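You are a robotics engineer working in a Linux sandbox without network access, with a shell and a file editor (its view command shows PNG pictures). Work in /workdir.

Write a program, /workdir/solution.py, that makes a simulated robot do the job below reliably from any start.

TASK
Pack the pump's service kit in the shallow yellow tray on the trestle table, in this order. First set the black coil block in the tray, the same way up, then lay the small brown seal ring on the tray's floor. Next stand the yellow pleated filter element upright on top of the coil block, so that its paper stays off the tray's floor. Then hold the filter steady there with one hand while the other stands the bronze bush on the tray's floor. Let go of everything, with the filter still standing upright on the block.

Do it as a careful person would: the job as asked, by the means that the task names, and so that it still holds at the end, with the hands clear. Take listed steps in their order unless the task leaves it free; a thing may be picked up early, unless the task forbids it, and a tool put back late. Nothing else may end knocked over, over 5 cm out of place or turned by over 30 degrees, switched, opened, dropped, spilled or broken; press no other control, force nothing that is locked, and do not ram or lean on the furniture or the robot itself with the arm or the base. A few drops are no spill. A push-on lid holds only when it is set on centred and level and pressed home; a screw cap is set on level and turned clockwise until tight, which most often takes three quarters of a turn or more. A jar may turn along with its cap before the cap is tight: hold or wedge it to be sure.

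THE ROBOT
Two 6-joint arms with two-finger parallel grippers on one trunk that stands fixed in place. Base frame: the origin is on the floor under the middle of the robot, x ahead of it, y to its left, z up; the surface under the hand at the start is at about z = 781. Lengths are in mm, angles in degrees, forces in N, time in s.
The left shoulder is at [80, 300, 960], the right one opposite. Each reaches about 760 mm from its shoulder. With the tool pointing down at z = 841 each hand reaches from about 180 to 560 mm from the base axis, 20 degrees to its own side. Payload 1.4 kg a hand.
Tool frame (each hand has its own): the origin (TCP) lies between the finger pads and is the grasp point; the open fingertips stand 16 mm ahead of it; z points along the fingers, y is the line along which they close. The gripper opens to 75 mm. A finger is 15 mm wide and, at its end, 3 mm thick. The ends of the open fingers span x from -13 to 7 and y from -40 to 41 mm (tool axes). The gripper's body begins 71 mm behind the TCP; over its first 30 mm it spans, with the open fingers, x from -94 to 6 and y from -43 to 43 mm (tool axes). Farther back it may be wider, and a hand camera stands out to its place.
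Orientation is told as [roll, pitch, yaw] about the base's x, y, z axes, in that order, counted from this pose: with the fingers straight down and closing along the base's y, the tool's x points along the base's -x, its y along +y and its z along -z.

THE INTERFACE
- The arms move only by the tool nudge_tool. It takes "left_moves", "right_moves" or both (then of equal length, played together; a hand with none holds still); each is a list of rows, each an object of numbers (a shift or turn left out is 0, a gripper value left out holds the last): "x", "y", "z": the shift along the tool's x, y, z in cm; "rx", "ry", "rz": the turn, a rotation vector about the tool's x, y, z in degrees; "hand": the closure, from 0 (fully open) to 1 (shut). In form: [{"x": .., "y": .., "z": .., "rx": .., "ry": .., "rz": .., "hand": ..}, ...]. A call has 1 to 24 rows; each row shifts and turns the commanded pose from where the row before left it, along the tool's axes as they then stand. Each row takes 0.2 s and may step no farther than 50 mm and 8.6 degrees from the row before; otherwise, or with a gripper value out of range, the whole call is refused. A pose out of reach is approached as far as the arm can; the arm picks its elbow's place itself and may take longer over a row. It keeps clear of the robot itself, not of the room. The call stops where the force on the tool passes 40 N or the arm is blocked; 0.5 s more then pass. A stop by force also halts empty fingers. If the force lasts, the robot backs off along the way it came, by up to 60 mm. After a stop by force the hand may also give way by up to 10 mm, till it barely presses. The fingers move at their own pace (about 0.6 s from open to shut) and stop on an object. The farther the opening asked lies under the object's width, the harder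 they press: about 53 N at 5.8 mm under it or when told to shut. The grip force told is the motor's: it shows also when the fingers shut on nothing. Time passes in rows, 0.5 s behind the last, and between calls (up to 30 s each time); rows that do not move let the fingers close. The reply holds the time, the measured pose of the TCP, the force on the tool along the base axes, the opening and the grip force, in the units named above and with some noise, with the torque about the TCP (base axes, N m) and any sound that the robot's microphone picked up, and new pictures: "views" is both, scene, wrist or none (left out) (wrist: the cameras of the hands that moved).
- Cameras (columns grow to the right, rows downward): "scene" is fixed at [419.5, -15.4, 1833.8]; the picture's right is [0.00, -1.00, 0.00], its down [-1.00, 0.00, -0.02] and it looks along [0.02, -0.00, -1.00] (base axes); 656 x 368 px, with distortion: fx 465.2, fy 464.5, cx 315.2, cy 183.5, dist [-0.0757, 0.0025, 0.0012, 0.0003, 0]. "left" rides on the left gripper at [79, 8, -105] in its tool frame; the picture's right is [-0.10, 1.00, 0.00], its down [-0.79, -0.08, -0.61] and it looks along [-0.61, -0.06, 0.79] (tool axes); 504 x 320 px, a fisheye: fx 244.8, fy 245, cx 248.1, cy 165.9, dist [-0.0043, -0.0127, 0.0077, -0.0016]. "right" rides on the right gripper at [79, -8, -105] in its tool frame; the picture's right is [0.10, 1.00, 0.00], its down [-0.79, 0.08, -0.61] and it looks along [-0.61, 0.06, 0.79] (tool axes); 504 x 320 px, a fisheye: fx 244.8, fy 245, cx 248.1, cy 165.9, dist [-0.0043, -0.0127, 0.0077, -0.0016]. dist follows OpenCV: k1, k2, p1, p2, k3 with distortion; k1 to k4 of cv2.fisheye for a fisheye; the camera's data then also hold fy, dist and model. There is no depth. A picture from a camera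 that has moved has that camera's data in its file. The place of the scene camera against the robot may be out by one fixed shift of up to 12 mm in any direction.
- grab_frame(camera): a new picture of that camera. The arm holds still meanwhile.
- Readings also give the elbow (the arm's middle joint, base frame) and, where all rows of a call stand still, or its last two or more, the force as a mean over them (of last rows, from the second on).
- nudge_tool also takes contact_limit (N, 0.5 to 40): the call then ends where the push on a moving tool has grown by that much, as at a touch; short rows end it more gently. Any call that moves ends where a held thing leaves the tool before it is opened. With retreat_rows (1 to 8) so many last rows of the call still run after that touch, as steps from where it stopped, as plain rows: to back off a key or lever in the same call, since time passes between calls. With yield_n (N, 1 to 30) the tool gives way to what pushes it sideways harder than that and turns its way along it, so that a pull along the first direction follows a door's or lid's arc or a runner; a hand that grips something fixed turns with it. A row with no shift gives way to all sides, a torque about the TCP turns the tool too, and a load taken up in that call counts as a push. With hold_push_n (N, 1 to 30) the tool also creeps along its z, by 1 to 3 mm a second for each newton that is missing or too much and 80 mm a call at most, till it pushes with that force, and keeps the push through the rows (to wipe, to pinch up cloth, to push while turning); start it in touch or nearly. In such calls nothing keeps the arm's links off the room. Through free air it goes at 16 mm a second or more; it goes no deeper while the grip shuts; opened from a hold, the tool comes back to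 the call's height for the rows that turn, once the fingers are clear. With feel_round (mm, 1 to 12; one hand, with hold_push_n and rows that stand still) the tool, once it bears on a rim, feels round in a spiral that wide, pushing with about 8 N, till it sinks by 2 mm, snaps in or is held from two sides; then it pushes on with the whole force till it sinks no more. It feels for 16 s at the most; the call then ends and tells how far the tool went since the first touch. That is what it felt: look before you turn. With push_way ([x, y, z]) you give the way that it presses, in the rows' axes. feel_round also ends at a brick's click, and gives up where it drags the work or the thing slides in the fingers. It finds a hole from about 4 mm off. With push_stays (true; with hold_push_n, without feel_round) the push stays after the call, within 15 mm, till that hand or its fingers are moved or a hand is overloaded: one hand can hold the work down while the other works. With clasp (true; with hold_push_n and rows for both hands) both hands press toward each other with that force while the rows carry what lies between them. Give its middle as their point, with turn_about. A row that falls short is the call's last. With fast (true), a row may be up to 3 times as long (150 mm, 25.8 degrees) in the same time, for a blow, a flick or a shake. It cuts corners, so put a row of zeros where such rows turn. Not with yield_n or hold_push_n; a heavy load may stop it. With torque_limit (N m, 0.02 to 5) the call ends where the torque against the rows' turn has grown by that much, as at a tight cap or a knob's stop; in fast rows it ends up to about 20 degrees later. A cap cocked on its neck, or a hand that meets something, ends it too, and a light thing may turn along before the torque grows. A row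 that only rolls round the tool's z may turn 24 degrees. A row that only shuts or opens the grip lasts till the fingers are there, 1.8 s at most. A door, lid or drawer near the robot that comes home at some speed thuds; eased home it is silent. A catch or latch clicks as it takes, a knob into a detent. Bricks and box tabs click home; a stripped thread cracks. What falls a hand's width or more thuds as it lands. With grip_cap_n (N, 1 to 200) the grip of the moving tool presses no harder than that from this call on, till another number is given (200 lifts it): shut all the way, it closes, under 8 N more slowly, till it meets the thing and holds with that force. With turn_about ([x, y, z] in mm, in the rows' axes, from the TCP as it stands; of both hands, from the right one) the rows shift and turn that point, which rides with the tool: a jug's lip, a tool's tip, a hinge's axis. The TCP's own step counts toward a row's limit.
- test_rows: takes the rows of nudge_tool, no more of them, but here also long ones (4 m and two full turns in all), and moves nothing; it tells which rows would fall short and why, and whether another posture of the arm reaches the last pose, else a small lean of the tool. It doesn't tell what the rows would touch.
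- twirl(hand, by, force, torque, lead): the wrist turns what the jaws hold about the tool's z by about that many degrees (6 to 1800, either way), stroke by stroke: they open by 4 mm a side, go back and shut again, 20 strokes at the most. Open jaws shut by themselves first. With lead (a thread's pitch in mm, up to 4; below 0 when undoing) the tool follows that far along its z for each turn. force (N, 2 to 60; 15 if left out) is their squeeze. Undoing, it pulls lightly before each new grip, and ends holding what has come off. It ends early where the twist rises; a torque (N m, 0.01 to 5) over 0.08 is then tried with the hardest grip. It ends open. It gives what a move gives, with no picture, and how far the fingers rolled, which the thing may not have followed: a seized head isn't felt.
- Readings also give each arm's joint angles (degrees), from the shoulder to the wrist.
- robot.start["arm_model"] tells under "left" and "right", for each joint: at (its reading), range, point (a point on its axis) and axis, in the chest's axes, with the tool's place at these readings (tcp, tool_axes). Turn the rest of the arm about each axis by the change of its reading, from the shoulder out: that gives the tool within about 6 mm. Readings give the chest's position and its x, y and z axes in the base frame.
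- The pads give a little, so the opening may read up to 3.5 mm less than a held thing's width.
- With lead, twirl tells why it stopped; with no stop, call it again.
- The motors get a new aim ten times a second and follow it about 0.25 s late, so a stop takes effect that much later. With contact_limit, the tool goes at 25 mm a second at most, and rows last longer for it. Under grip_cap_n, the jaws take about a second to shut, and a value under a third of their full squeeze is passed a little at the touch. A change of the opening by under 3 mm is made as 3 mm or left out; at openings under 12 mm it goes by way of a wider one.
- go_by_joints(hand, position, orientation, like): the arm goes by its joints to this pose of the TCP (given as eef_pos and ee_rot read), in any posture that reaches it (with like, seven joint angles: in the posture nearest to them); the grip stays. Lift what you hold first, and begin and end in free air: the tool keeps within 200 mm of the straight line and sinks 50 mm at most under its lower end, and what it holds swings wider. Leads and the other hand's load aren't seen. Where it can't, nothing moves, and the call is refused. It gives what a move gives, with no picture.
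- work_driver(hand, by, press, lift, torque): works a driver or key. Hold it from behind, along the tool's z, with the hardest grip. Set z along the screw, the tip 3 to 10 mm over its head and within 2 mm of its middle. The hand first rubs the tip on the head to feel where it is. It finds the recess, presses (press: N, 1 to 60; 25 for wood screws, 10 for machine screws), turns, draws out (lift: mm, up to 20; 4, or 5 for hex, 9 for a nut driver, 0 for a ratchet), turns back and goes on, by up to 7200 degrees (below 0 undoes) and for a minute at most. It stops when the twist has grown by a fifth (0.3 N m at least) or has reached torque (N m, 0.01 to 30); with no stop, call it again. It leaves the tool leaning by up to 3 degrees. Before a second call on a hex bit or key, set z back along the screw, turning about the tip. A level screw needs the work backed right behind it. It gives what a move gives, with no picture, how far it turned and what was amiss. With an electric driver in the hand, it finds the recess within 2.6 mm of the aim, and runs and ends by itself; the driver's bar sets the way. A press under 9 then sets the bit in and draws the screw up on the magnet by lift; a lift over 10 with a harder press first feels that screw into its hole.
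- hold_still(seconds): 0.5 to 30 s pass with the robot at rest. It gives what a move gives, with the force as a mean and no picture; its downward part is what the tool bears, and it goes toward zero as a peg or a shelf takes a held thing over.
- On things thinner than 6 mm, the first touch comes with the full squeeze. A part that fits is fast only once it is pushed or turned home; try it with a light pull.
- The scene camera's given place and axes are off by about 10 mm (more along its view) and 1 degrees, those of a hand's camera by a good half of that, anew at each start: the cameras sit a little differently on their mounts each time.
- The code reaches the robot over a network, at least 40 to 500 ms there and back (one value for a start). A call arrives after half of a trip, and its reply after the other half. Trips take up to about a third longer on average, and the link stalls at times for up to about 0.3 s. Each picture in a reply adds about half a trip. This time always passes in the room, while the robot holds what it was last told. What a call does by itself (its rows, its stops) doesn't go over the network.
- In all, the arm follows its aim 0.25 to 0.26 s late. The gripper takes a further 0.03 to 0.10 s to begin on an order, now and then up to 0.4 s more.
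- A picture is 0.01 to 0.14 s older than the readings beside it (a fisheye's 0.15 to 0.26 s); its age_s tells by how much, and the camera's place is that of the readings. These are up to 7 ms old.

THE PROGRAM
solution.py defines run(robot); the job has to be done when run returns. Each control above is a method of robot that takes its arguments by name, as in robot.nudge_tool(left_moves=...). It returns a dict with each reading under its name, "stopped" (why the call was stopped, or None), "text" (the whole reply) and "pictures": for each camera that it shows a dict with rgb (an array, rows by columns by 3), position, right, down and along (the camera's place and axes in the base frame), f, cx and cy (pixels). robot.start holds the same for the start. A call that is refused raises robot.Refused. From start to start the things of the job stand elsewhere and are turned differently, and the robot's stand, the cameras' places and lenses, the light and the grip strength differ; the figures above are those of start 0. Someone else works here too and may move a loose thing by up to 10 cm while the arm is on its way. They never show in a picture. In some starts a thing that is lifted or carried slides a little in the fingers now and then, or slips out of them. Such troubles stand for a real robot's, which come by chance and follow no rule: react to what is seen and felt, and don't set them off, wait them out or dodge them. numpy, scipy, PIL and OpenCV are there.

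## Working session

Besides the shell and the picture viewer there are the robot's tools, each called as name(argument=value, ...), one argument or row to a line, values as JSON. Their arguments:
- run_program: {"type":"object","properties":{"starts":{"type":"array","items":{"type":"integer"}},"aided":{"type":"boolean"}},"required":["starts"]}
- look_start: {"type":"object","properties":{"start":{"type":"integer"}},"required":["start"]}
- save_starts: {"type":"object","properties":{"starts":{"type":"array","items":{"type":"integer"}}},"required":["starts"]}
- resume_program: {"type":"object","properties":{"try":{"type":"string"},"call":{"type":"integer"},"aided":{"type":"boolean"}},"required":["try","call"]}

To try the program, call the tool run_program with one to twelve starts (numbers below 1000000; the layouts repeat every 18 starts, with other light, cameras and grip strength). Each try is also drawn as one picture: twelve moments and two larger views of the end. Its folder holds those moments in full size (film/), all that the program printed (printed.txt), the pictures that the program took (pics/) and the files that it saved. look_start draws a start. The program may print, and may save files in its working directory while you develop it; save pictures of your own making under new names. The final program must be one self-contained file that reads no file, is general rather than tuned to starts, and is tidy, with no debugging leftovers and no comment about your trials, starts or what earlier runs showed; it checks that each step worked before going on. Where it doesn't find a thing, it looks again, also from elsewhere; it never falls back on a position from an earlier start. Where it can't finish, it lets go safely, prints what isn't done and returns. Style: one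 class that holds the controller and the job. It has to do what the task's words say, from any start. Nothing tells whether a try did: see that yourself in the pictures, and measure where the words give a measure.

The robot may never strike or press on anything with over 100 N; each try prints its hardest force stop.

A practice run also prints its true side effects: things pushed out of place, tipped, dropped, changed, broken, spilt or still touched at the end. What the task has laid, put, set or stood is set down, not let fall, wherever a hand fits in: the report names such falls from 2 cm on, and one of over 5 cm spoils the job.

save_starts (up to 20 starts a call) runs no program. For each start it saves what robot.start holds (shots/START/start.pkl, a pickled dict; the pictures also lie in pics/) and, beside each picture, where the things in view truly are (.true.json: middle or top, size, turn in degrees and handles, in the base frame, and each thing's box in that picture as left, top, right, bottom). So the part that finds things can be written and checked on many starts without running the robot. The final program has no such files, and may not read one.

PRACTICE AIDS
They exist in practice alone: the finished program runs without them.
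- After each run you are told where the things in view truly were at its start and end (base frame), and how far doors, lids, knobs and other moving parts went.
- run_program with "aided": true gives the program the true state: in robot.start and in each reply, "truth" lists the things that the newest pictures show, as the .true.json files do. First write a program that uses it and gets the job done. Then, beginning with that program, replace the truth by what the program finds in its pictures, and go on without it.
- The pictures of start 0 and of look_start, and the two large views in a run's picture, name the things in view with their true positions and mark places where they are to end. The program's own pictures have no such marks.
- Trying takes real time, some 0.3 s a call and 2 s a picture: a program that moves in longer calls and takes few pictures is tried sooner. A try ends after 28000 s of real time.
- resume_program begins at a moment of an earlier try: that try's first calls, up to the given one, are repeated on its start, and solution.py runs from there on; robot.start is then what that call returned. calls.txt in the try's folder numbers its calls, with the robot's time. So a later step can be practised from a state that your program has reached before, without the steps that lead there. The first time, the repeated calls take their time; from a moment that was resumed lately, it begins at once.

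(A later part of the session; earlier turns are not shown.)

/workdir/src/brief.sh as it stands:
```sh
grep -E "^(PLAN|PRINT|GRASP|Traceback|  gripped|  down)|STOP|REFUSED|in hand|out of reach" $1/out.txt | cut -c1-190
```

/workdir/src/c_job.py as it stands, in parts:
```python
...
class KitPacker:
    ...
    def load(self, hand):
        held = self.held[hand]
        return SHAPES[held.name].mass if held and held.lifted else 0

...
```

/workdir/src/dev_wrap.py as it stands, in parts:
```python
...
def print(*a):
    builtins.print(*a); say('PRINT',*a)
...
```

View /workdir/runs/007_start21/film.png

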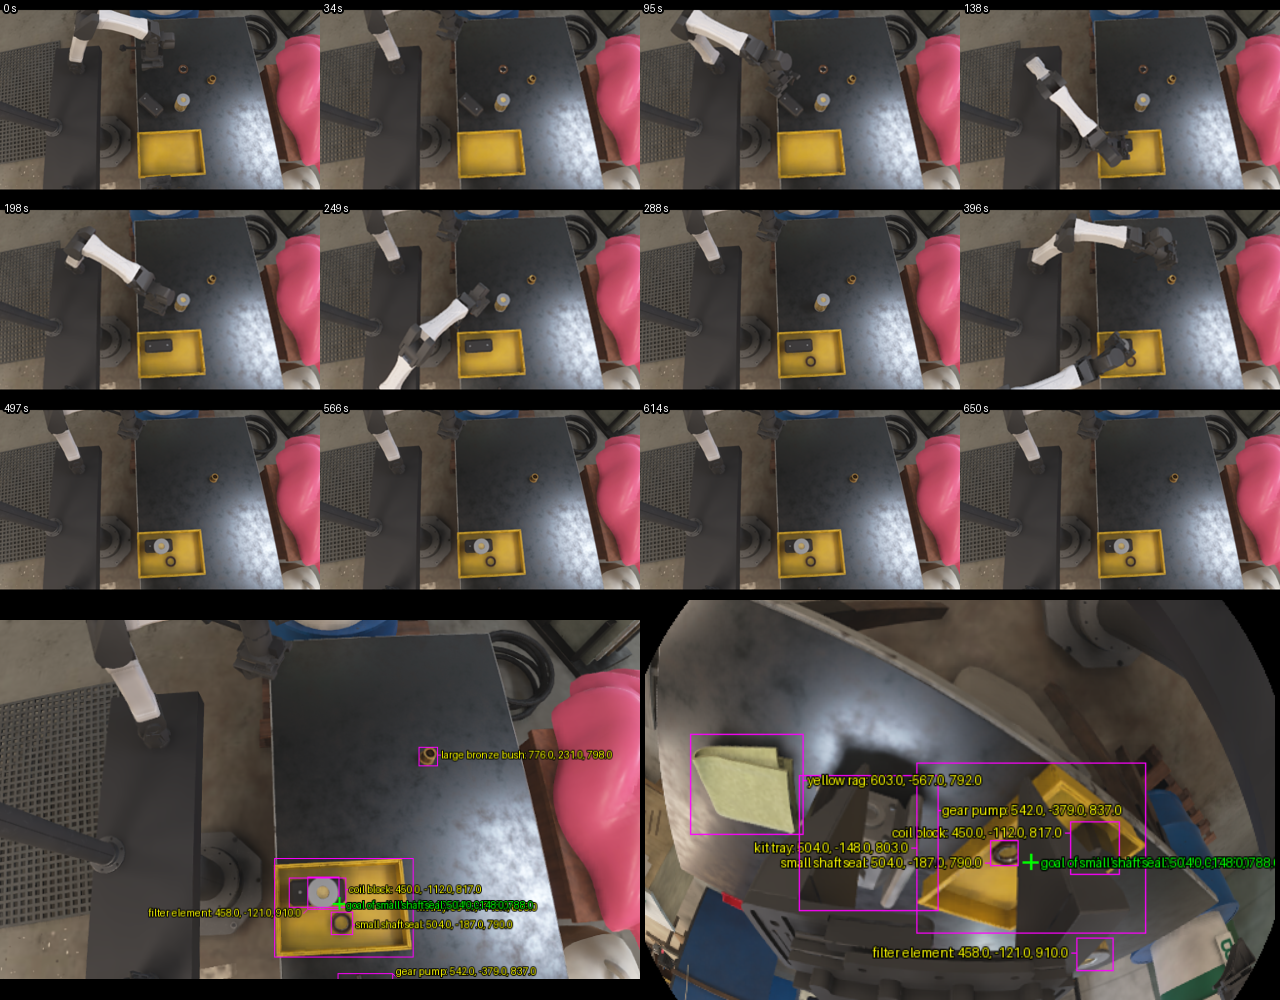

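```bash
cd /workdir/src; for s in 18 19 23 24 26 27 28 29 30 32 34; do echo "== $s"; bash brief.sh ../runs/007_start$s | grep -v "in hand\|^GRASP" | cut -c1-130; done
```

```text
== 18
PLAN coil block right  (10.3s)
  gripped at [504.5  35.9 817.4  36.2  19.6] TCP in part [-0.3  0.  36.3]
  down at [499.4  10.2 821.4  -7.4  19.5] part [ 551.9 -211.8  785. ] in tray [-60.3  39.9   4.2]
PLAN seal ring left relay (1.9s)
  gripped at [428.8  -8.1 799.7   0.2  20.6] TCP in part [ 1.2  0.  19. ]
  down at [529.1 -33.3 798.1   0.2  20.5] part [501.1  10.  779.1] in tray [-100.9  264.8   -1.9]
PLAN seal ring right  (1.2s)
  gripped at [536.8  35.2 800.2   0.1  20.4] TCP in part [-1.5 -0.  19.3]
  down at [492.4   0.8 806.3 -74.8  20.5] part [ 552.7 -294.2  787. ] in tray [-62.1 -41.    6. ]
PLAN filter element right  (0.2s)
  gripped at [652.1  27.2 862.    0.3  50. ] TCP in part [ 0.1  0.  80.1]
  down at [516.6   9.8 955.3   0.2  59.3] part [ 577.6 -210.   867.4] in tray [-33.8  42.3  86.4]
PLAN bush left relay (2.7s)
  gripped at [589.2 -17.5 805.6   0.2  38.3] TCP in part [-1.9 -0.  25.2]
  down at [590.7 -36.8 805.4   0.2  40.4] part [536.  -56.  780.8] in tray [-71.4 197.   -0.3]
PLAN bush right  (1.6s)
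  gripped at [534.9  27.2 806.1   0.2  30.4] TCP in part [ 1.3  0.  25.2]
  gripped at [720.8 -45.3 931.1 -14.8  82.4] TCP in part [ 0.5  0.  81.1]
  down at [593.2   1.2 811.6  15.3  29.8] part [ 652.8 -287.7  786.3] in tray [ 34.9 -39.8   5.2]
PRINT The kit is packed.
== 19
PLAN coil block right  (32.6s)
  gripped at [545.2  37.4 820.9 -61.3  37.7] TCP in part [-0.5  0.  39.7]
  down at [574.7   9.2 826.    4.4  38.3] part [ 626.8 -208.4  786.6] in tray [ 63.7 -38.5   5.3]
PLAN seal ring right  (2.2s)
  gripped at [494.4  53.  798.1   0.3  30.5] TCP in part [-1.9 -0.  17.2]
  down at [452.1   6.  805.  -60.   30.5] part [ 510.7 -254.7  787.8] in tray [-60.7 -55.9   6.6]
PLAN filter element right  (0.2s)
  gripped at [651.8  28.9 860.8   0.   50.1] TCP in part [-1.7 -0.  79.6]
  down at [569.9   9.1 931.7   0.3  54.8] part [ 628.8 -207.4  853.6] in tray [ 65.2 -37.4  72.5]
PLAN bush left  (5.8s)
  gripped at [580.2   9.3 931.4  29.8  44.6] TCP in part [ 3.2 -0.  80.9]
  gripped at [576.7  -9.2 803.4   0.1  38.2] TCP in part [-2.3 -0.  22.9]
  down at [620.3 -49.3 808.8 -15.   41.1] part [ 466.3 -174.6  786.1] in tray [-84.9  33.4   5.2]
PRINT The kit is packed.
== 23
PLAN coil block right  (32.2s)
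  gripped at [530.2  48.6 817.7  32.   30.1] TCP in part [ 1.6 -0.  36.7]
  down at [544.6  11.4 831.4 -12.4  28.8] part [ 591.7 -192.2  787.8] in tray [-62.2  36.4   6.9]
PLAN seal ring right  (5.9s)
  gripped at [618.3  61.4 797.6   0.3  38.2] TCP in part [-5.6 -0.  16.5]
  down at [418.   14.8 802.8 -30.1  38.4] part [ 469.6 -195.2  786.3] in tray [60.8 41.9  6. ]
PLAN filter element right  (0.3s)
  gripped at [702.3  42.  862.1   0.3  66.8] TCP in part [ 0.   0.  80.3]
    #101 t284 r 7 rows [589.3 173.3 963. ] F [-5.2 -4.2 -1.3] op 41.9 0.1  STOP stopped in row 6 (right hand): the held thing left
PRINT Trying again: the filter element has left the fingers.
PLAN filter element right  (0.3s)
  gripped at [700.6  42.4 858.9   0.1  66.4] TCP in part [-0.2 -0.  77.4]
    #121 t333 r 7 rows [584.9 177.5 976.5] F [-0.3 -0.1  0.2] op 42.1 0.1  STOP stopped in row 6 (right hand): the held thing left
PRINT Trying again: the filter element has left the fingers.
PLAN filter element right  (0.2s)
  gripped at [705.4  43.  859.6   0.1  67. ] TCP in part [ 1.9  0.  78. ]
  down at [546.8  11.  933.4 -14.8  70.7] part [ 596.8 -194.7  857. ] in tray [-66.1  38.   76.8]
PLAN bush left  (5.8s)
  gripped at [549.6  11.6 931.9  44.8  44.6] TCP in part [ 3.6  0.  81.8]
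  gripped at [428.8  -0.7 802.6  -0.1  30. ] TCP in part [-3.  0. 23.]
    #180 t484 l 6 rows [500.7 296.7 885.7] F [0.8 0.6 1. ] op 0.0 3.5  STOP stopped in row 5 (left hand): the held thing left the 
PRINT Trying again: the bush has left the fingers.
PLAN bush left  (6.7s)
  gripped at [545.8  11.6 928.3  45.   44.3] TCP in part [ 1.3  0.  78.2]
  gripped at [430.5   0.2 803.8  -0.   38.3] TCP in part [-1.8  0.  23. ]
  down at [590.2 -45.  809.7 -45.   46.5] part [ 477.6 -120.2  798.1] in tray [ 55.9 -33.   17.5]
PRINT The kit is packed.
== 24
PLAN coil block right  (43.3s)
  gripped at [501.8  37.9 818.8 -34.6  19.7] TCP in part [-1.4 -0.  37.6]
  down at [352.5  14.3 823.5  -4.5  19.7] part [ 401.9 -213.   786. ] in tray [-57.8 -37.2   5.2]
PLAN seal ring left  (4.3s)
  gripped at [369.9  -6.9 800.6  -0.3  21.1] TCP in part [ 3.   0.  19.7]
  down at [535.4 -52.4 802.4 -30.2  21.4] part [ 386.  -121.5  782.7] in tray [-59.4  54.9   1.8]
PLAN filter element left  (0.2s)
  gripped at [716.9 -21.5 857.6  14.9  66.8] TCP in part [-0.5  0.  76.4]
  down at [618.2 -56.5 933.3 -15.2  70. ] part [ 403.  -218.8  858.3] in tray [-58.4 -43.4  77.5]
PLAN bush left  (10.6s)
  gripped at [353.7  13.5 927.7  14.2  37.9] TCP in part [ 0.2 -0.  77.6]
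  gripped at [529.8 -17.8 806.8  -0.1  44.4] TCP in part [-1.4  0.  26. ]
  down at [633.3 -44.5 812.7 -30.1  49.5] part [ 511.7 -145.4  790.9] in tray [61.8 10.3  9.9]
PRINT The kit is packed.
== 26
PLAN coil block right  (31.8s)
  gripped at [513.2  39.2 818.9  40.5  19.7] TCP in part [-1.4  0.  37.6]
  down at [495.7   6.3 828.6 -12.2  19.2] part [ 554.3 -246.1  789. ] in tray [-63.6  38.8   8.2]
PLAN seal ring left relay (3.4s)
  gripped at [388.3 -14.3 799.5  -0.2   9.8] TCP in part [-3.   0.  18.5]
  down at [481.8 -32.3 798.9  -0.1   9.9] part [469.7  40.9 780.3] in tray [  45.6 -239.4   -0.8]
PLAN seal ring right  (1.8s)
  gripped at [529.8  39.8 799.4   0.4  20.2] TCP in part [-2.2 -0.  18.5]
  down at [456.2  17.2 802.9  60.9  20.5] part [ 496.3 -162.6  784.4] in tray [ -0.2 -39.1   3.3]
PLAN filter element right  (2.5s)
  gripped at [718.   16.4 885.3 -30.5  82.3] TCP in part [ -4.    0.  104.1]
  down at [491.8   6.9 949.7 -30.9  82.7] part [ 556.8 -243.6  850.7] in tray [-68.5  36.5  69.7]
PLAN bush left  (7.6s)
  gripped at [504.    6.6 927.   14.8  30.1] TCP in part [ 3.8 -0.  77.1]
  gripped at [658.5  -9.6 813.1   0.3  49.5] TCP in part [-8.7 -0.  32.1]
    #169 t458 l 24 rows [490.2 -22.9 899.2] F [-1.8  1.4 -0.5] op 0.0 0.1  STOP stopped in row 17 (left hand): the held thing left
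PRINT Trying again: the bush has left the fingers.
PLAN bush left  (4.8s)
  gripped at [501.    6.7 929.5  14.8  30.1] TCP in part [ 1.2 -0.  79.3]
  gripped at [515.9 -33.4 806.6  -0.   44.6] TCP in part [-0.7  0.  26. ]
  down at [612.9 -52.  813.4  45.1  48.5] part [ 437.6 -183.6  784.8] in tray [ 56.5 -12.3   3.9]
PRINT The kit is packed.
== 27
PLAN coil block left  (36.7s)
  gripped at [517.1 -19.5 818.6 -16.9  37.7] TCP in part [-0.  -0.  37.5]
  down at [572.1 -49.7 826.3  50.   37.9] part [ 429.7 -137.1  788.5] in tray [-55.6  31.    7.2]
PLAN seal ring left relay (9.4s)
  gripped at [337.2 -21.8 798.1  -0.3   9.8] TCP in part [-4.4  0.  17.1]
  down at [398.5 -29.8 797.7  -0.4   9.6] part [409.7 100.1 780.5] in tray [-71.9 269.   -0.9]
PLAN seal ring right  (1.7s)
  gripped at [531.7  49.1 800.2   0.   20.5] TCP in part [ 0.3  0.  19.2]
  down at [431.9  11.9 804.5 -89.6  20.5] part [ 482.4 -210.5  785.3] in tray [ -2.2 -42.1   4.2]
PLAN filter element left  (0.2s)
  gripped at [711.4 -24.1 862.9   0.1  67.1] TCP in part [ 1.   0.  82.1]
  down at [575.8 -49.5 932.5   0.   68.4] part [ 436.2 -140.5  856.7] in tray [-49.   28.4  75.8]
PLAN bush left relay (11.1s)
  gripped at [598.  -32.6 804.  -30.5  44.7] TCP in part [-1.3  0.  23.4]
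  down at [460.1 -34.4 804.8  -0.4  46. ] part [441.8  38.3 780.7] in tray [-42.7 207.4  -0.4]
PLAN bush right  (9.4s)
  gripped at [508.5  41.8 804.2  -0.1  20.1] TCP in part [-1.3  0.  23.2]
  gripped at [578.2 -49.5 925.4  -0.2  73.7] TCP in part [ 0.3 -0.  76.1]
  down at [534.6  12.6 807.6  -0.1  14.2] part [ 586.9 -181.7  782.6] in tray [100.8 -13.6   1.4]
PRINT The kit is packed.
== 28
PLAN coil block right  (46.5s)
PRINT Trying again: the coil block has moved.
PLAN coil block left  (0.1s)
  gripped at [515.4 -26.6 818.1  20.8  37.9] TCP in part [-0.7  0.  37. ]
  down at [559.8 -53.5 825.1  53.3  38. ] part [ 394.4 -149.8  788.1] in tray [58.2 40.1  7.3]
PLAN seal ring left  (2.5s)
  gripped at [284.9 -35.6 798.  -30.5  19.7] TCP in part [-3.5  0.  17.1]
  down at [493.2 -47.8 803.  -45.6  19.6] part [391.2 -68.7 785.9] in tray [ 60.4 -39.7   5.3]
PLAN filter element left  (0.2s)
  gripped at [658.9 -21.7 862.1   0.4  55.1] TCP in part [ 3.2  0.  81. ]
  down at [566.  -53.5 934.2   0.6  57.7] part [ 397.1 -155.3  854.6] in tray [53.7 47.5 74. ]
PLAN bush left  (18.6s)
  gripped at [366.3  23.8 928.9  -0.3  38. ] TCP in part [-1.2  0.  78.8]
  gripped at [581.3  -5.8 805.    0.   38. ] TCP in part [-3.4 -0.  23.9]
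  down at [595.2 -40.8 809.4 -30.2  38.8] part [513.  -94.3 785.2] in tray [-61.3 -14.3   4.4]
PRINT The kit is packed.
== 29
PLAN coil block right  (27.6s)
  gripped at [556.2  45.1 818.3  31.7  30. ] TCP in part [-0.3  0.  37.4]
  down at [588.6  14.3 825.8 -15.3  31.4] part [ 631.5 -154.5  789.3] in tray [-64.9  35.7   8.4]
PLAN seal ring right  (5.4s)
  gripped at [588.2  60.2 800.1   0.   38.4] TCP in part [-3.2  0.  19. ]
  down at [468.8  18.2 803.4 -45.5  39.1] part [ 508.5 -155.5  784.4] in tray [59.7 40.3  3.6]
PLAN filter element right  (0.2s)
  gripped at [731.7  37.9 862.6   0.   67.5] TCP in part [ 1.7 -0.  82.2]
  down at [593.   14.1 932.4 -15.1  72.4] part [ 636.3 -154.3  856.5] in tray [-67.7  36.5  75.6]
PLAN bush left  (3.3s)
  gripped at [596.3  14.3 930.5  29.9  50. ] TCP in part [ 2.8 -0.  80.6]
  gripped at [530.2  -5.6 805.4  -0.2  30.5] TCP in part [-0.8  0.  24.6]
  down at [559.8 -41.9 809.4  44.7  33.4] part [477.5 -74.2 784.5] in tray [ 93.2 -40.1   3.4]
PRINT The kit is packed.
== 30
PLAN coil block right  (25.5s)
  gripped at [534.3  53.2 821.  -31.9  29.7] TCP in part [ 0.5  0.  39.8]
  down at [539.3   9.  838.4 -33.7  27.8] part [ 592.  -214.7  786.7] in tray [-64.   35.1   5.6]
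PLAN seal ring left relay (4.5s)
  gripped at [471.7 -14.3 798.6  -0.1  10.4] TCP in part [ 2.3 -0.  18. ]
  down at [407.8 -29.6 798.7  -0.1  10.9] part [412.7  99.7 780.7] in tray [ 233.5 -175.1   -0.6]
PLAN seal ring right  (1.9s)
  gripped at [531.8  48.6 798.8   0.1  20.2] TCP in part [-0.9 -0.  17.7]
  down at [537.9  19.4 801.8  44.9  20.2] part [ 567.7 -120.3  784.1] in tray [  0.3 -40.9   3. ]
PLAN filter element left relay (3.7s)
  gripped at [695.4 -19.1 857.8  -0.   59.8] TCP in part [ 1.3 -0.  76.5]
  down at [478.1 -29.4 861.6 -30.6  65.1] part [478.6  65.2 786.4] in tray [ 158.9 -171.6    5.1]
PLAN filter element right  (0.3s)
  gripped at [560.4  41.5 860.4  -0.4  30.8] TCP in part [ 4.8 -0.  79.3]
  down at [542.7   8.9 930.5  -0.4  35.7] part [ 596.4 -215.7  851.5] in tray [-65.   33.1  70.1]
PLAN bush left  (5.3s)
  gripped at [541.8   8.8 932.   44.9  44.2] TCP in part [-0.5  0.  81.7]
  gripped at [557.1 -27.6 805.7   0.1  30.5] TCP in part [-0.6 -0.  25.2]
  down at [579.6 -44.5 810.7  15.   31.6] part [ 474.5 -107.   785.3] in tray [ 91.8 -14.    4. ]
PRINT The kit is packed.
== 32
PLAN coil block right  (51.8s)
  gripped at [470.4  52.  818.5 -73.4  20.1] TCP in part [ 0.4  0.  37.4]
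  down at [474.1  21.5 822.2 -19.5  20.1] part [ 500.4 -125.8  785.3] in tray [59.1 38.5  4.2]
PLAN seal ring left relay (4.4s)
  gripped at [288.  -13.2 797.8   0.1  -0.3] TCP in part [-1.4  0.  16.7]
  down at [333.3 -30.5 799.6  -0.2  -0.7] part [348.4 130.4 782.9] in tray [-84.1 299.9   1.7]
PLAN seal ring right  (3.3s)
  gripped at [517.6  56.1 798.7  -0.2  20.2] TCP in part [-0.6  0.  17.7]
  down at [423.7  13.1 803.6 -90.4  20.4] part [ 472.9 -204.9  785.9] in tray [ 29.5 -39.3   4.8]
PLAN filter element left  (0.2s)
  gripped at [632.3 -20.3 861.6  -0.1  49.7] TCP in part [ 0.4 -0.  80.2]
  down at [616.5 -44.2 932.2  -0.   51.6] part [ 504.2 -131.6  854.1] in tray [62.2 33.8 72.9]
PLAN bush left  (24.6s)
  gripped at [632.2 -30.4 803.6 -15.2  43.7] TCP in part [-4.7  0.  23.4]
  gripped at [476.1  21.7 930.6  59.1  54.7] TCP in part [ 0.4  0.  80.1]
  down at [553.6 -54.6 811.4  -0.1  50.8] part [ 385.8 -158.4  786. ] in tray [-56.9  11.3   4.8]
PRINT The kit is packed.
== 34
PLAN coil block right  (70.8s)
  gripped at [492.3  61.2 818.8 -11.5  20. ] TCP in part [ 0.4  0.  37.6]
  down at [344.8  21.1 824.2 -19.6  20.5] part [ 381.3 -175.5  786.7] in tray [  5.  -35.    5.7]
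PLAN seal ring left  (8.7s)
  gripped at [418.4  -1.  798.3  14.5  10. ] TCP in part [-2.1  0.  17.6]
  down at [458.4 -56.4 803.3 -30.8   9.2] part [313.4 -83.9 785.6] in tray [-62.   58.3   4.7]
PLAN filter element left  (0.3s)
  gripped at [465.9 -14.6 861.9   0.5  38.1] TCP in part [ 3.1  0.  80.4]
    #101 t255 l 7 rows [509.9 176.8 973.9] F [ 1.3  0.1 -2. ] op 28.3 0.2  STOP stopped in row 7 (left hand): the held thing left 
PRINT Trying again: the filter element has left the fingers.
PLAN filter element left  (0.4s)
PRINT Trying again: the filter element has moved.
PLAN filter element left  (0.3s)
  gripped at [477.1 -14.8 861.6  -0.   38.6] TCP in part [ 3.2  0.  80.5]
  down at [576.5 -56.1 957.    0.3  36.2] part [ 381.2 -175.9  850.7] in tray [  4.4 -34.6  69.5]
PLAN bush left  (17.5s)
  gripped at [343.2  21.7 928.5   0.   44.2] TCP in part [ 0.4  0.  78.1]
  gripped at [532.1 -12.6 806.8   0.   30.5] TCP in part [ 0.1 -0.  26.2]
  down at [576.6 -44.2 810.  -30.   32.2] part [ 474.2 -103.8  783.9] in tray [98.  35.8  2.8]
PRINT The kit is packed.
```

```bash
cd /workdir/src; grep -n "955.3   0.2  59.3" -B45 -A12 ../runs/007_start18/out.txt | cut -c1-170; echo; grep -n "809.7 -45.   46.5" -B36 -A10 ../runs/007_start23/out.txt | cut -c1-170
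```

```text
288-  gripped at [652.1  27.2 862.    0.3  50. ] TCP in part [ 0.1  0.  80.1]
289-    #128 t307 r 5 rows [637.8  -0.4 865.3] F [ 1.8  1.1 -1.1] op 58.0 15.6  
290-    #129 t309 r 9 rows [635.8   0.2 890. ] F [ 5.5  2.3 -2.5] op 59.0 21.2  
291-         miss [-1.1  0.8  0.9] [ 0.1 -0.1 -0.2]
292-      in hand: change [0.9 0.5 4.7] [-0.1 -0.7 -0. ] err[ 3.   2.9 30.8] TILT 1 tilt 0.8
293-    #130 look right want []: bush 0.75, tray 0.72  (0.6s)
294-SET DOWN right
295-      TRUTH moved filter element [636.0, -4.0, 842.0] -> [632.0, -5.0, 897.0] tilt 1
296-    #131 t312 r 6 rows [632.9  -1.3 945.2] F [-4.  -2.4 -3.1] op 59.0 20.6  
297-         miss [-2.8 -0.7 -7.3] [ 0.2  0.8 -0.1]
298-      TRUTH moved filter element [632.0, -5.0, 897.0] -> [547.0, -212.0, 911.0] tilt 2
299-    #132 t316 r 15 rows [ 548.5 -213.3  955.2] F [ 6.   2.  -0.3] op 59.0 21.0  
300-         miss [-2.2  1.3  5.8] [-0.3 -0.6  0.3]
301-    #133 t317 r 4 rows [ 549.6 -215.4  954.3] F [-6.  -0.8 -2.4] op 59.0 20.9  
302-         miss [-1.1 -0.8  4.9] [-0.2 -0.4  0.2]
303-    #134 look scene want []: tray 0.87, seal 0.81, bush 0.69  (1.1s)
304-      in hand: change [ -0.3   0.1 -10.9] [-0.1  0.5  0. ] err[ 5.1 -0.  17.9] TILT 2 tilt 0.3
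305-    #135 look right want []: tray 0.82, bush 0.56  (0.9s)
306-      TRUTH moved filter element [547.0, -214.0, 911.0] -> [553.0, -216.0, 911.0] tilt 2
307-    #136 t321 r 4 rows [ 553.7 -215.6  954.5] F [ 0.6 -0.1  2.9] op 59.0 21.0  
308-         miss [3.1 0.3 9.8] [ 0.1 -1.5 -0.1]
309-    #137 t323 r 4 rows [ 554.  -214.5  953.7] F [ 0.2 -0.1  2.8] op 59.0 20.2  
310-         miss [3.4 1.4 9. ] [-0.  -1.8 -0.2]
311-    #138 t324 r 4 rows [ 557.4 -214.8  952.4] F [-1.8 -0.5  3.6] op 59.0 20.9  
312-         miss [6.8 1.  7.7] [ 0.1 -1.9 -0. ]
313-    #139 t326 r 4 rows [ 557.1 -215.5  952.1] F [0.4 1.  4.2] op 59.0 20.6  
314-         miss [6.5 0.3 7.4] [-0.1 -1.8 -0.2]
315-    #140 t327 r 4 rows [ 557.2 -214.4  951.7] F [-0.5 -0.   4.1] op 59.0 20.9  
316-         miss [6.6 1.4 7. ] [-0.  -1.9 -0.1]
317-      in hand: change [-6.1  0.2 -1.8] [0.3 3.7 0. ] err[ 3.7  2.6 15.1] TILT 1 tilt 1.9
318-    #141 look right want []: tray 0.80, bush 0.54  (0.6s)
319-    #142 t330 r 7 rows [ 551.9 -215.9  954.3] F [5.5 0.6 0.8] op 59.0 20.6  
320-         miss [ 1.3 -0.7  8.3] [ 0.2 -2.   0.2]
321-    #143 t332 r 4 rows [ 551.  -214.5  953.3] F [-5.6 -1.6 -0.8] op 59.0 21.0  
322-         miss [0.5 0.7 7.2] [-0.1 -0.9 -0.2]
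323-    #144 t333 r 4 rows [ 553.  -215.3  952.5] F [-2.9 -0.8  1.9] op 59.0 20.9  
324-         miss [ 2.5 -0.1  6.4] [-0.  -1.  -0.1]
325-    #145 t335 r 4 rows [ 554.6 -214.4  951.8] F [-3.2 -0.9  2.2] op 59.0 20.5  
326-         miss [4.1 0.8 5.7] [ 0.1 -1.3 -0. ]
327-    #146 t336 r 4 rows [ 554.4 -214.2  951.6] F [ 0.5 -0.3  4.1] op 59.0 21.1  
328-         miss [3.9 1.  5.5] [-0.  -1.3 -0.1]
329-      TRUTH moved filter element [551.0, -217.0, 910.0] -> [559.0, -215.0, 911.0] tilt 1
330-    #147 t340 r 16 rows [ 565.3 -212.5  951. ] F [-3.9 -0.7  4.8] op 59.0 20.7  
331-         miss [14.6  2.5 21. ] [ 0.1 -5.3  0. ]
332-    #148 t342 r 7 rows [ 566.  -212.9  952.6] F [-1.5 -0.  -1.1] op 59.0 20.6  
333:  down at [516.6   9.8 955.3   0.2  59.3] part [ 577.6 -210.   867.4] in tray [-33.8  42.3  86.4]
334-LET GO right
335-    #149 t344 r 3 rows [ 566.  -212.9  952.6] F [-0.1 -0.1 -0.3] op 74.9 0.0  
336-    #150 t346 r 9 rows [ 509.  -223.6  993.1] F [4.1 0.6 0. ] op 74.9 0.1  
337-         miss [2.1 0.3 5. ] [ 0.  -0.5 -0.1]
338-    #151 look right want ['filt']: tray 0.78, filt 0.66, bush 0.53  (1.7s)
339-        filter element [ 571.  -210.7  850.1]  err[12.   4.3  0.3]
340-    #152 t352 r 16 rows [ 319.8 -410.  1001.1] F [ 3.9 -0.5  1.4] op 74.9 0.1  
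341-         miss [-0.6  0.6  4.8] [ 0.  -0.4  0.3]
342-    #153 t354 r 4 rows [ 319.7 -411.2  975. ] F [ 0.  -0.1  1.8] op 74.9 0.1  
343-         miss [-0.6 -0.5 -1. ] [-0.3  0.6  0.2]
344-    #154 look scene want ['tray', 'coil', 'seal', 'filt', 'bush']: tray 0.91, seal 0.85, filt 0.79, bush 0.70, coil 0.59  (2.2s)
345-        tray [ 615.5 -249.9  781. ]  err[7.5 3.1 0.9] yaw0.4

470-    #211 look left want ['bush']: bush 0.54  (1.7s)
471-        bush [492.2 301.4 780.8]  err[-0.8 -2.6  0.1]
472-    #212 t573 l 4 rows [495.1 301.8 809.5] F [-1.4  0.5  1.4] op 35.4 30.3 {'grip_cap_n': 35} 
473-  gripped at [430.5   0.2 803.8  -0.   38.3] TCP in part [-1.8  0.  23. ]
474-    #213 t574 l 4 rows [495.5 302.1 810.3] F [ 0.4  0.8 -1. ] op 35.4 30.1  
475-      TRUTH moved bush [493.0, 304.0, 798.0] -> [492.0, 304.0, 820.0] tilt 0
476-    #214 t577 l 9 rows [495.  302.3 833. ] F [ 0.4  0.5 -5.2] op 35.4 30.1  
477-         miss [-0.4  0.4 -2.1] [-0.1 -0.2 -0. ]
478-      in hand: change [ 2.1  0.1 -0.4] [ 0.1 -0.4  0. ] err[ 0.9 -2.   0.6] tilt 0.6
479-    #215 look left want []: coil 0.48  (0.6s)
480-SET DOWN left
481-      TRUTH moved bush [493.0, 304.0, 820.0] -> [491.0, 304.0, 907.0] tilt 0
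482-    #216 t581 l 7 rows [493.9 303.2 920.2] F [ 0.3 -0.2 -4.5] op 35.4 30.3  
483-         miss [-0.3  0.4  0.9] [-0.   0.1 -0. ]
484-      TRUTH moved bush [491.0, 304.0, 907.0] -> [464.0, -88.0, 911.0] tilt 1
485-    #217 t586 l 23 rows [ 466.  -106.1  926.4] F [-5.2  3.8 -2.4] op 35.1 29.8  
486-         miss [1.6 0.3 3.3] [-0.1 -0.4 -0.3]
487-      TRUTH moved bush [464.0, -88.0, 911.0] -> [477.0, -103.0, 830.0] tilt 1
488-    #218 t589 l 7 rows [ 478.5 -121.7  845.7] F [-8.4  7.2 -1.6] op 35.1 29.8  
489-         miss [-0.8  0.5  1.9] [ 0.2 -0.2  0.2]
490-    #219 look scene want []: tray 0.85, seal 0.60, filt 0.60, coil 0.50  (1.3s)
491-      in hand: change [-1.   0.  -0.7] [ 0.1  2.  -0. ] err[-5.5 -8.6 -1.6] TILT 1 tilt 1.8
492-    #220 look left want []: tray 0.82, coil 0.63, filt 0.59  (1.0s)
493-      TRUTH moved bush [478.0, -104.0, 830.0] -> [473.0, -106.0, 809.0] tilt 1
494-    #221 t594 l 5 rows [ 476.6 -124.2  825.7] F [ 8.7 -7.  -2.3] op 35.1 30.0  
495-         miss [ 0.3 -1.1 -3.5] [-0.1  0.2  0.4]
496-      in hand: change [-2.1  0.  12.2] [ 0.1  5.  -0. ] err[ 0.9 -7.5 11.6] TILT 1 tilt 5.2
497-    #222 look left want []: tray 0.74, coil 0.66, filt 0.60  (1.4s)
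498-      TRUTH moved bush [473.0, -106.0, 809.0] -> [475.0, -110.0, 803.0] tilt 4
499-    #223 t598 l 4 rows [ 479.  -127.4  820.4] F [ 7.8 -6.5 -2.5] op 34.3 30.5  
500-         miss [ 0.8 -3.1  3.2] [-0.1 -0.8  0.6]
501-    #224 t600 l 5 rows [ 477.9 -126.5  819.2] F [-6.6  4.6 -0.1] op 34.3 30.9  
502-         miss [-0.3 -2.2  2.1] [ 0.1 -0.5  0.3]
503-    #225 t603 l 11 rows [ 482.6 -129.4  818.9] F [-1.3  0.7  4.5] op 34.3 30.3  
504-         miss [ 4.4 -5.1 17.4] [-0.7 -1.5  0.8]
505-    #226 t605 l 5 rows [ 481.4 -130.8  819.9] F [-1.7  1.6  0.9] op 34.3 31.2  
506:  down at [590.2 -45.  809.7 -45.   46.5] part [ 477.6 -120.2  798.1] in tray [ 55.9 -33.   17.5]
507-LET GO left
508-    #227 t607 l 3 rows [ 481.7 -131.3  820.1] F [ 1.4 -0.9  0.8] op 52.4 0.1  
509-    #228 t610 l 9 rows [480.7 -81.5 861.9] F [ 6.3 -4.7 -1.1] op 52.4 0.0  
510-         miss [-0.7 -2.6 -4.3] [0.3 0.  0. ]
511-    #229 look left want ['bush']: tray 0.79, coil 0.63, bush 0.61, filt 0.51, seal 0.38  (2.7s)
512-        bush [ 478.6 -116.4  784.8]  err[-1.4 -3.4  0.1]
513-    #230 t616 l 9 rows [479.2 -78.4 979.8] F [-9.8  5.2 -2.8] op 52.4 0.1  
514-         miss [-0.3  0.9 -3.5] [ 0.4  0.5 -0.4]
515-    #231 t621 l 24 rows [369.8 389.7 975.4] F [5.3 1.  2. ] op 52.4 0.0  
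516-    #232 t624 l 4 rows [336.2 412.5 975.7] F [4.3 1.  1.1] op 52.4 0.2  
```

```bash
cd /workdir/src; for s in 23 26 34; do grep -n "STOP" -B5 -A1 ../runs/007_start$s/out.txt | cut -c1-170; echo; done; grep -h "TRUTH moved" -B1 ../runs/007_start{28,34}/out.txt | grep -v "^--" | head -0; python - <<'E'
import pickle,glob,numpy as np
for run in sorted(glob.glob('../runs/00[567]_*')):
    log=pickle.load(open(run+'/log.pkl','rb')); last={}
    for n,(name,kw,r) in enumerate(log):
        if isinstance(r,str): continue
        for t in r.get('truth') or []:
            c=np.array(t['centre']); k=t['name']
            if k in last and np.linalg.norm(c-last[k])>15 and min(np.linalg.norm(c-np.array(r[h+'_eef_pos']))for h in('left','right'))>60 and abs(c[2]-last[k][2])<3:
                print(run[-8:],n,k,last[k],'->',c,'rL %.0f->%.0f rR %.0f->%.0f'%(*[np.hypot(*(p[:2]-(60,300))) for p in (last[k],c)],*[np.hypot(*(p[:2]-(60,-300))) for p in (last[k],c)]))
            last[k]=c
E
```

```text
219-         miss [ -1.6  -2.6 -10.6] [0.1 0.9 0.1]
220-      in hand: change [-2.4  0.4  1.4] [-0.2  2.4  0. ] err[-0.6 -3.9  2.7] TILT 1 tilt 3.4
221-    #100 look right want []: bush 0.66  (0.4s)
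222-SET DOWN right
223-      TRUTH moved filter element [580.0, 172.0, 855.0] -> [578.0, 175.0, 841.0] tilt 0
224:    #101 t284 r 7 rows [589.3 173.3 963. ] F [-5.2 -4.2 -1.3] op 41.9 0.1  STOP stopped in row 6 (right hand): the held thing left the tool; the commanded pose is now
225-PRINT Trying again: the filter element has left the fingers.
--
265-         miss [-0.2 -0.4 -7.1] [-0.1  0.5  0.1]
266-      in hand: change [-1.8  0.2  1.3] [-0.2  1.   0. ] err[-0.3 -3.5  2. ] TILT 1 tilt 1.5
267-    #120 look right want []: bush 0.67  (0.3s)
268-SET DOWN right
269-      TRUTH moved filter element [577.0, 175.0, 859.0] -> [575.0, 183.0, 841.0] tilt 0
270:    #121 t333 r 7 rows [584.9 177.5 976.5] F [-0.3 -0.1  0.2] op 42.1 0.1  STOP stopped in row 6 (right hand): the held thing left the tool; the commanded pose is now
271-PRINT Trying again: the filter element has left the fingers.
--
397-         miss [ 0.4 -0.5 -1.2] [ 0.2 -0.3  0. ]
398-      in hand: change [ 1.3 -0.2 -0.1] [ 0.1 -0.2  0. ] err[-0.5 -3.8 -0.5] tilt 0.5
399-    #179 look left want []: tray 0.68, coil 0.47  (0.8s)
400-SET DOWN left
401-      TRUTH moved bush [494.0, 298.0, 821.0] -> [493.0, 304.0, 798.0] tilt 0
402:    #180 t484 l 6 rows [500.7 296.7 885.7] F [0.8 0.6 1. ] op 0.0 3.5  STOP stopped in row 5 (left hand): the held thing left the tool; the commanded pose is now the 
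403-PRINT Trying again: the bush has left the fingers.

375-SET DOWN left
376-      TRUTH moved bush [717.0, 190.0, 814.0] -> [716.0, 190.0, 868.0] tilt 0
377-    #168 t452 l 6 rows [709.7 188.1 887.9] F [ 2.9 -0.5 -4.2] op 34.7 32.9  
378-         miss [-0.9  0.6  2.6] [-0.   0.  -0.1]
379-      TRUTH moved bush [716.0, 190.0, 868.0] -> [490.0, 20.0, 798.0] tilt 0
380:    #169 t458 l 24 rows [490.2 -22.9 899.2] F [-1.8  1.4 -0.5] op 0.0 0.1  STOP stopped in row 17 (left hand): the held thing left the tool; the commanded pose is now
381-PRINT Trying again: the bush has left the fingers.

217-         miss [-3.3  0.6 -7.5] [-0.   0.7 -0.2]
218-      in hand: change [0.8 0.4 1.8] [-0.1  0.2  0. ] err[3.4 1.2 2. ] TILT 1 tilt 0.9
219-    #100 look left want []: tray 0.79  (0.5s)
220-SET DOWN left
221-      TRUTH moved filter element [502.0, 183.0, 859.0] -> [517.0, 178.0, 841.0] tilt 0
222:    #101 t255 l 7 rows [509.9 176.8 973.9] F [ 1.3  0.1 -2. ] op 28.3 0.2  STOP stopped in row 7 (left hand): the held thing left the tool; the commanded pose is now 
223-PRINT Trying again: the filter element has left the fingers.

5_start7 120 small shaft seal [ 443. -183.  790.] -> [ 415. -119.  790.] rL 616->549 rR 400->398
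6_start4 30 coil block [415. 100. 813.] -> [512. 107. 813.] rL 407->491 rR 535->608
6_start7 187 large bronze bush [677.  49. 798.] -> [629. 114. 798.] rL 666->599 rR 709->704
_start28 30 coil block [435.  84. 813.] -> [517.  67. 813.] rL 433->513 rR 537->586
_start30 125 large bronze bush [575.  54. 798.] -> [546.  43. 798.] rL 571->550 rR 625->595
```

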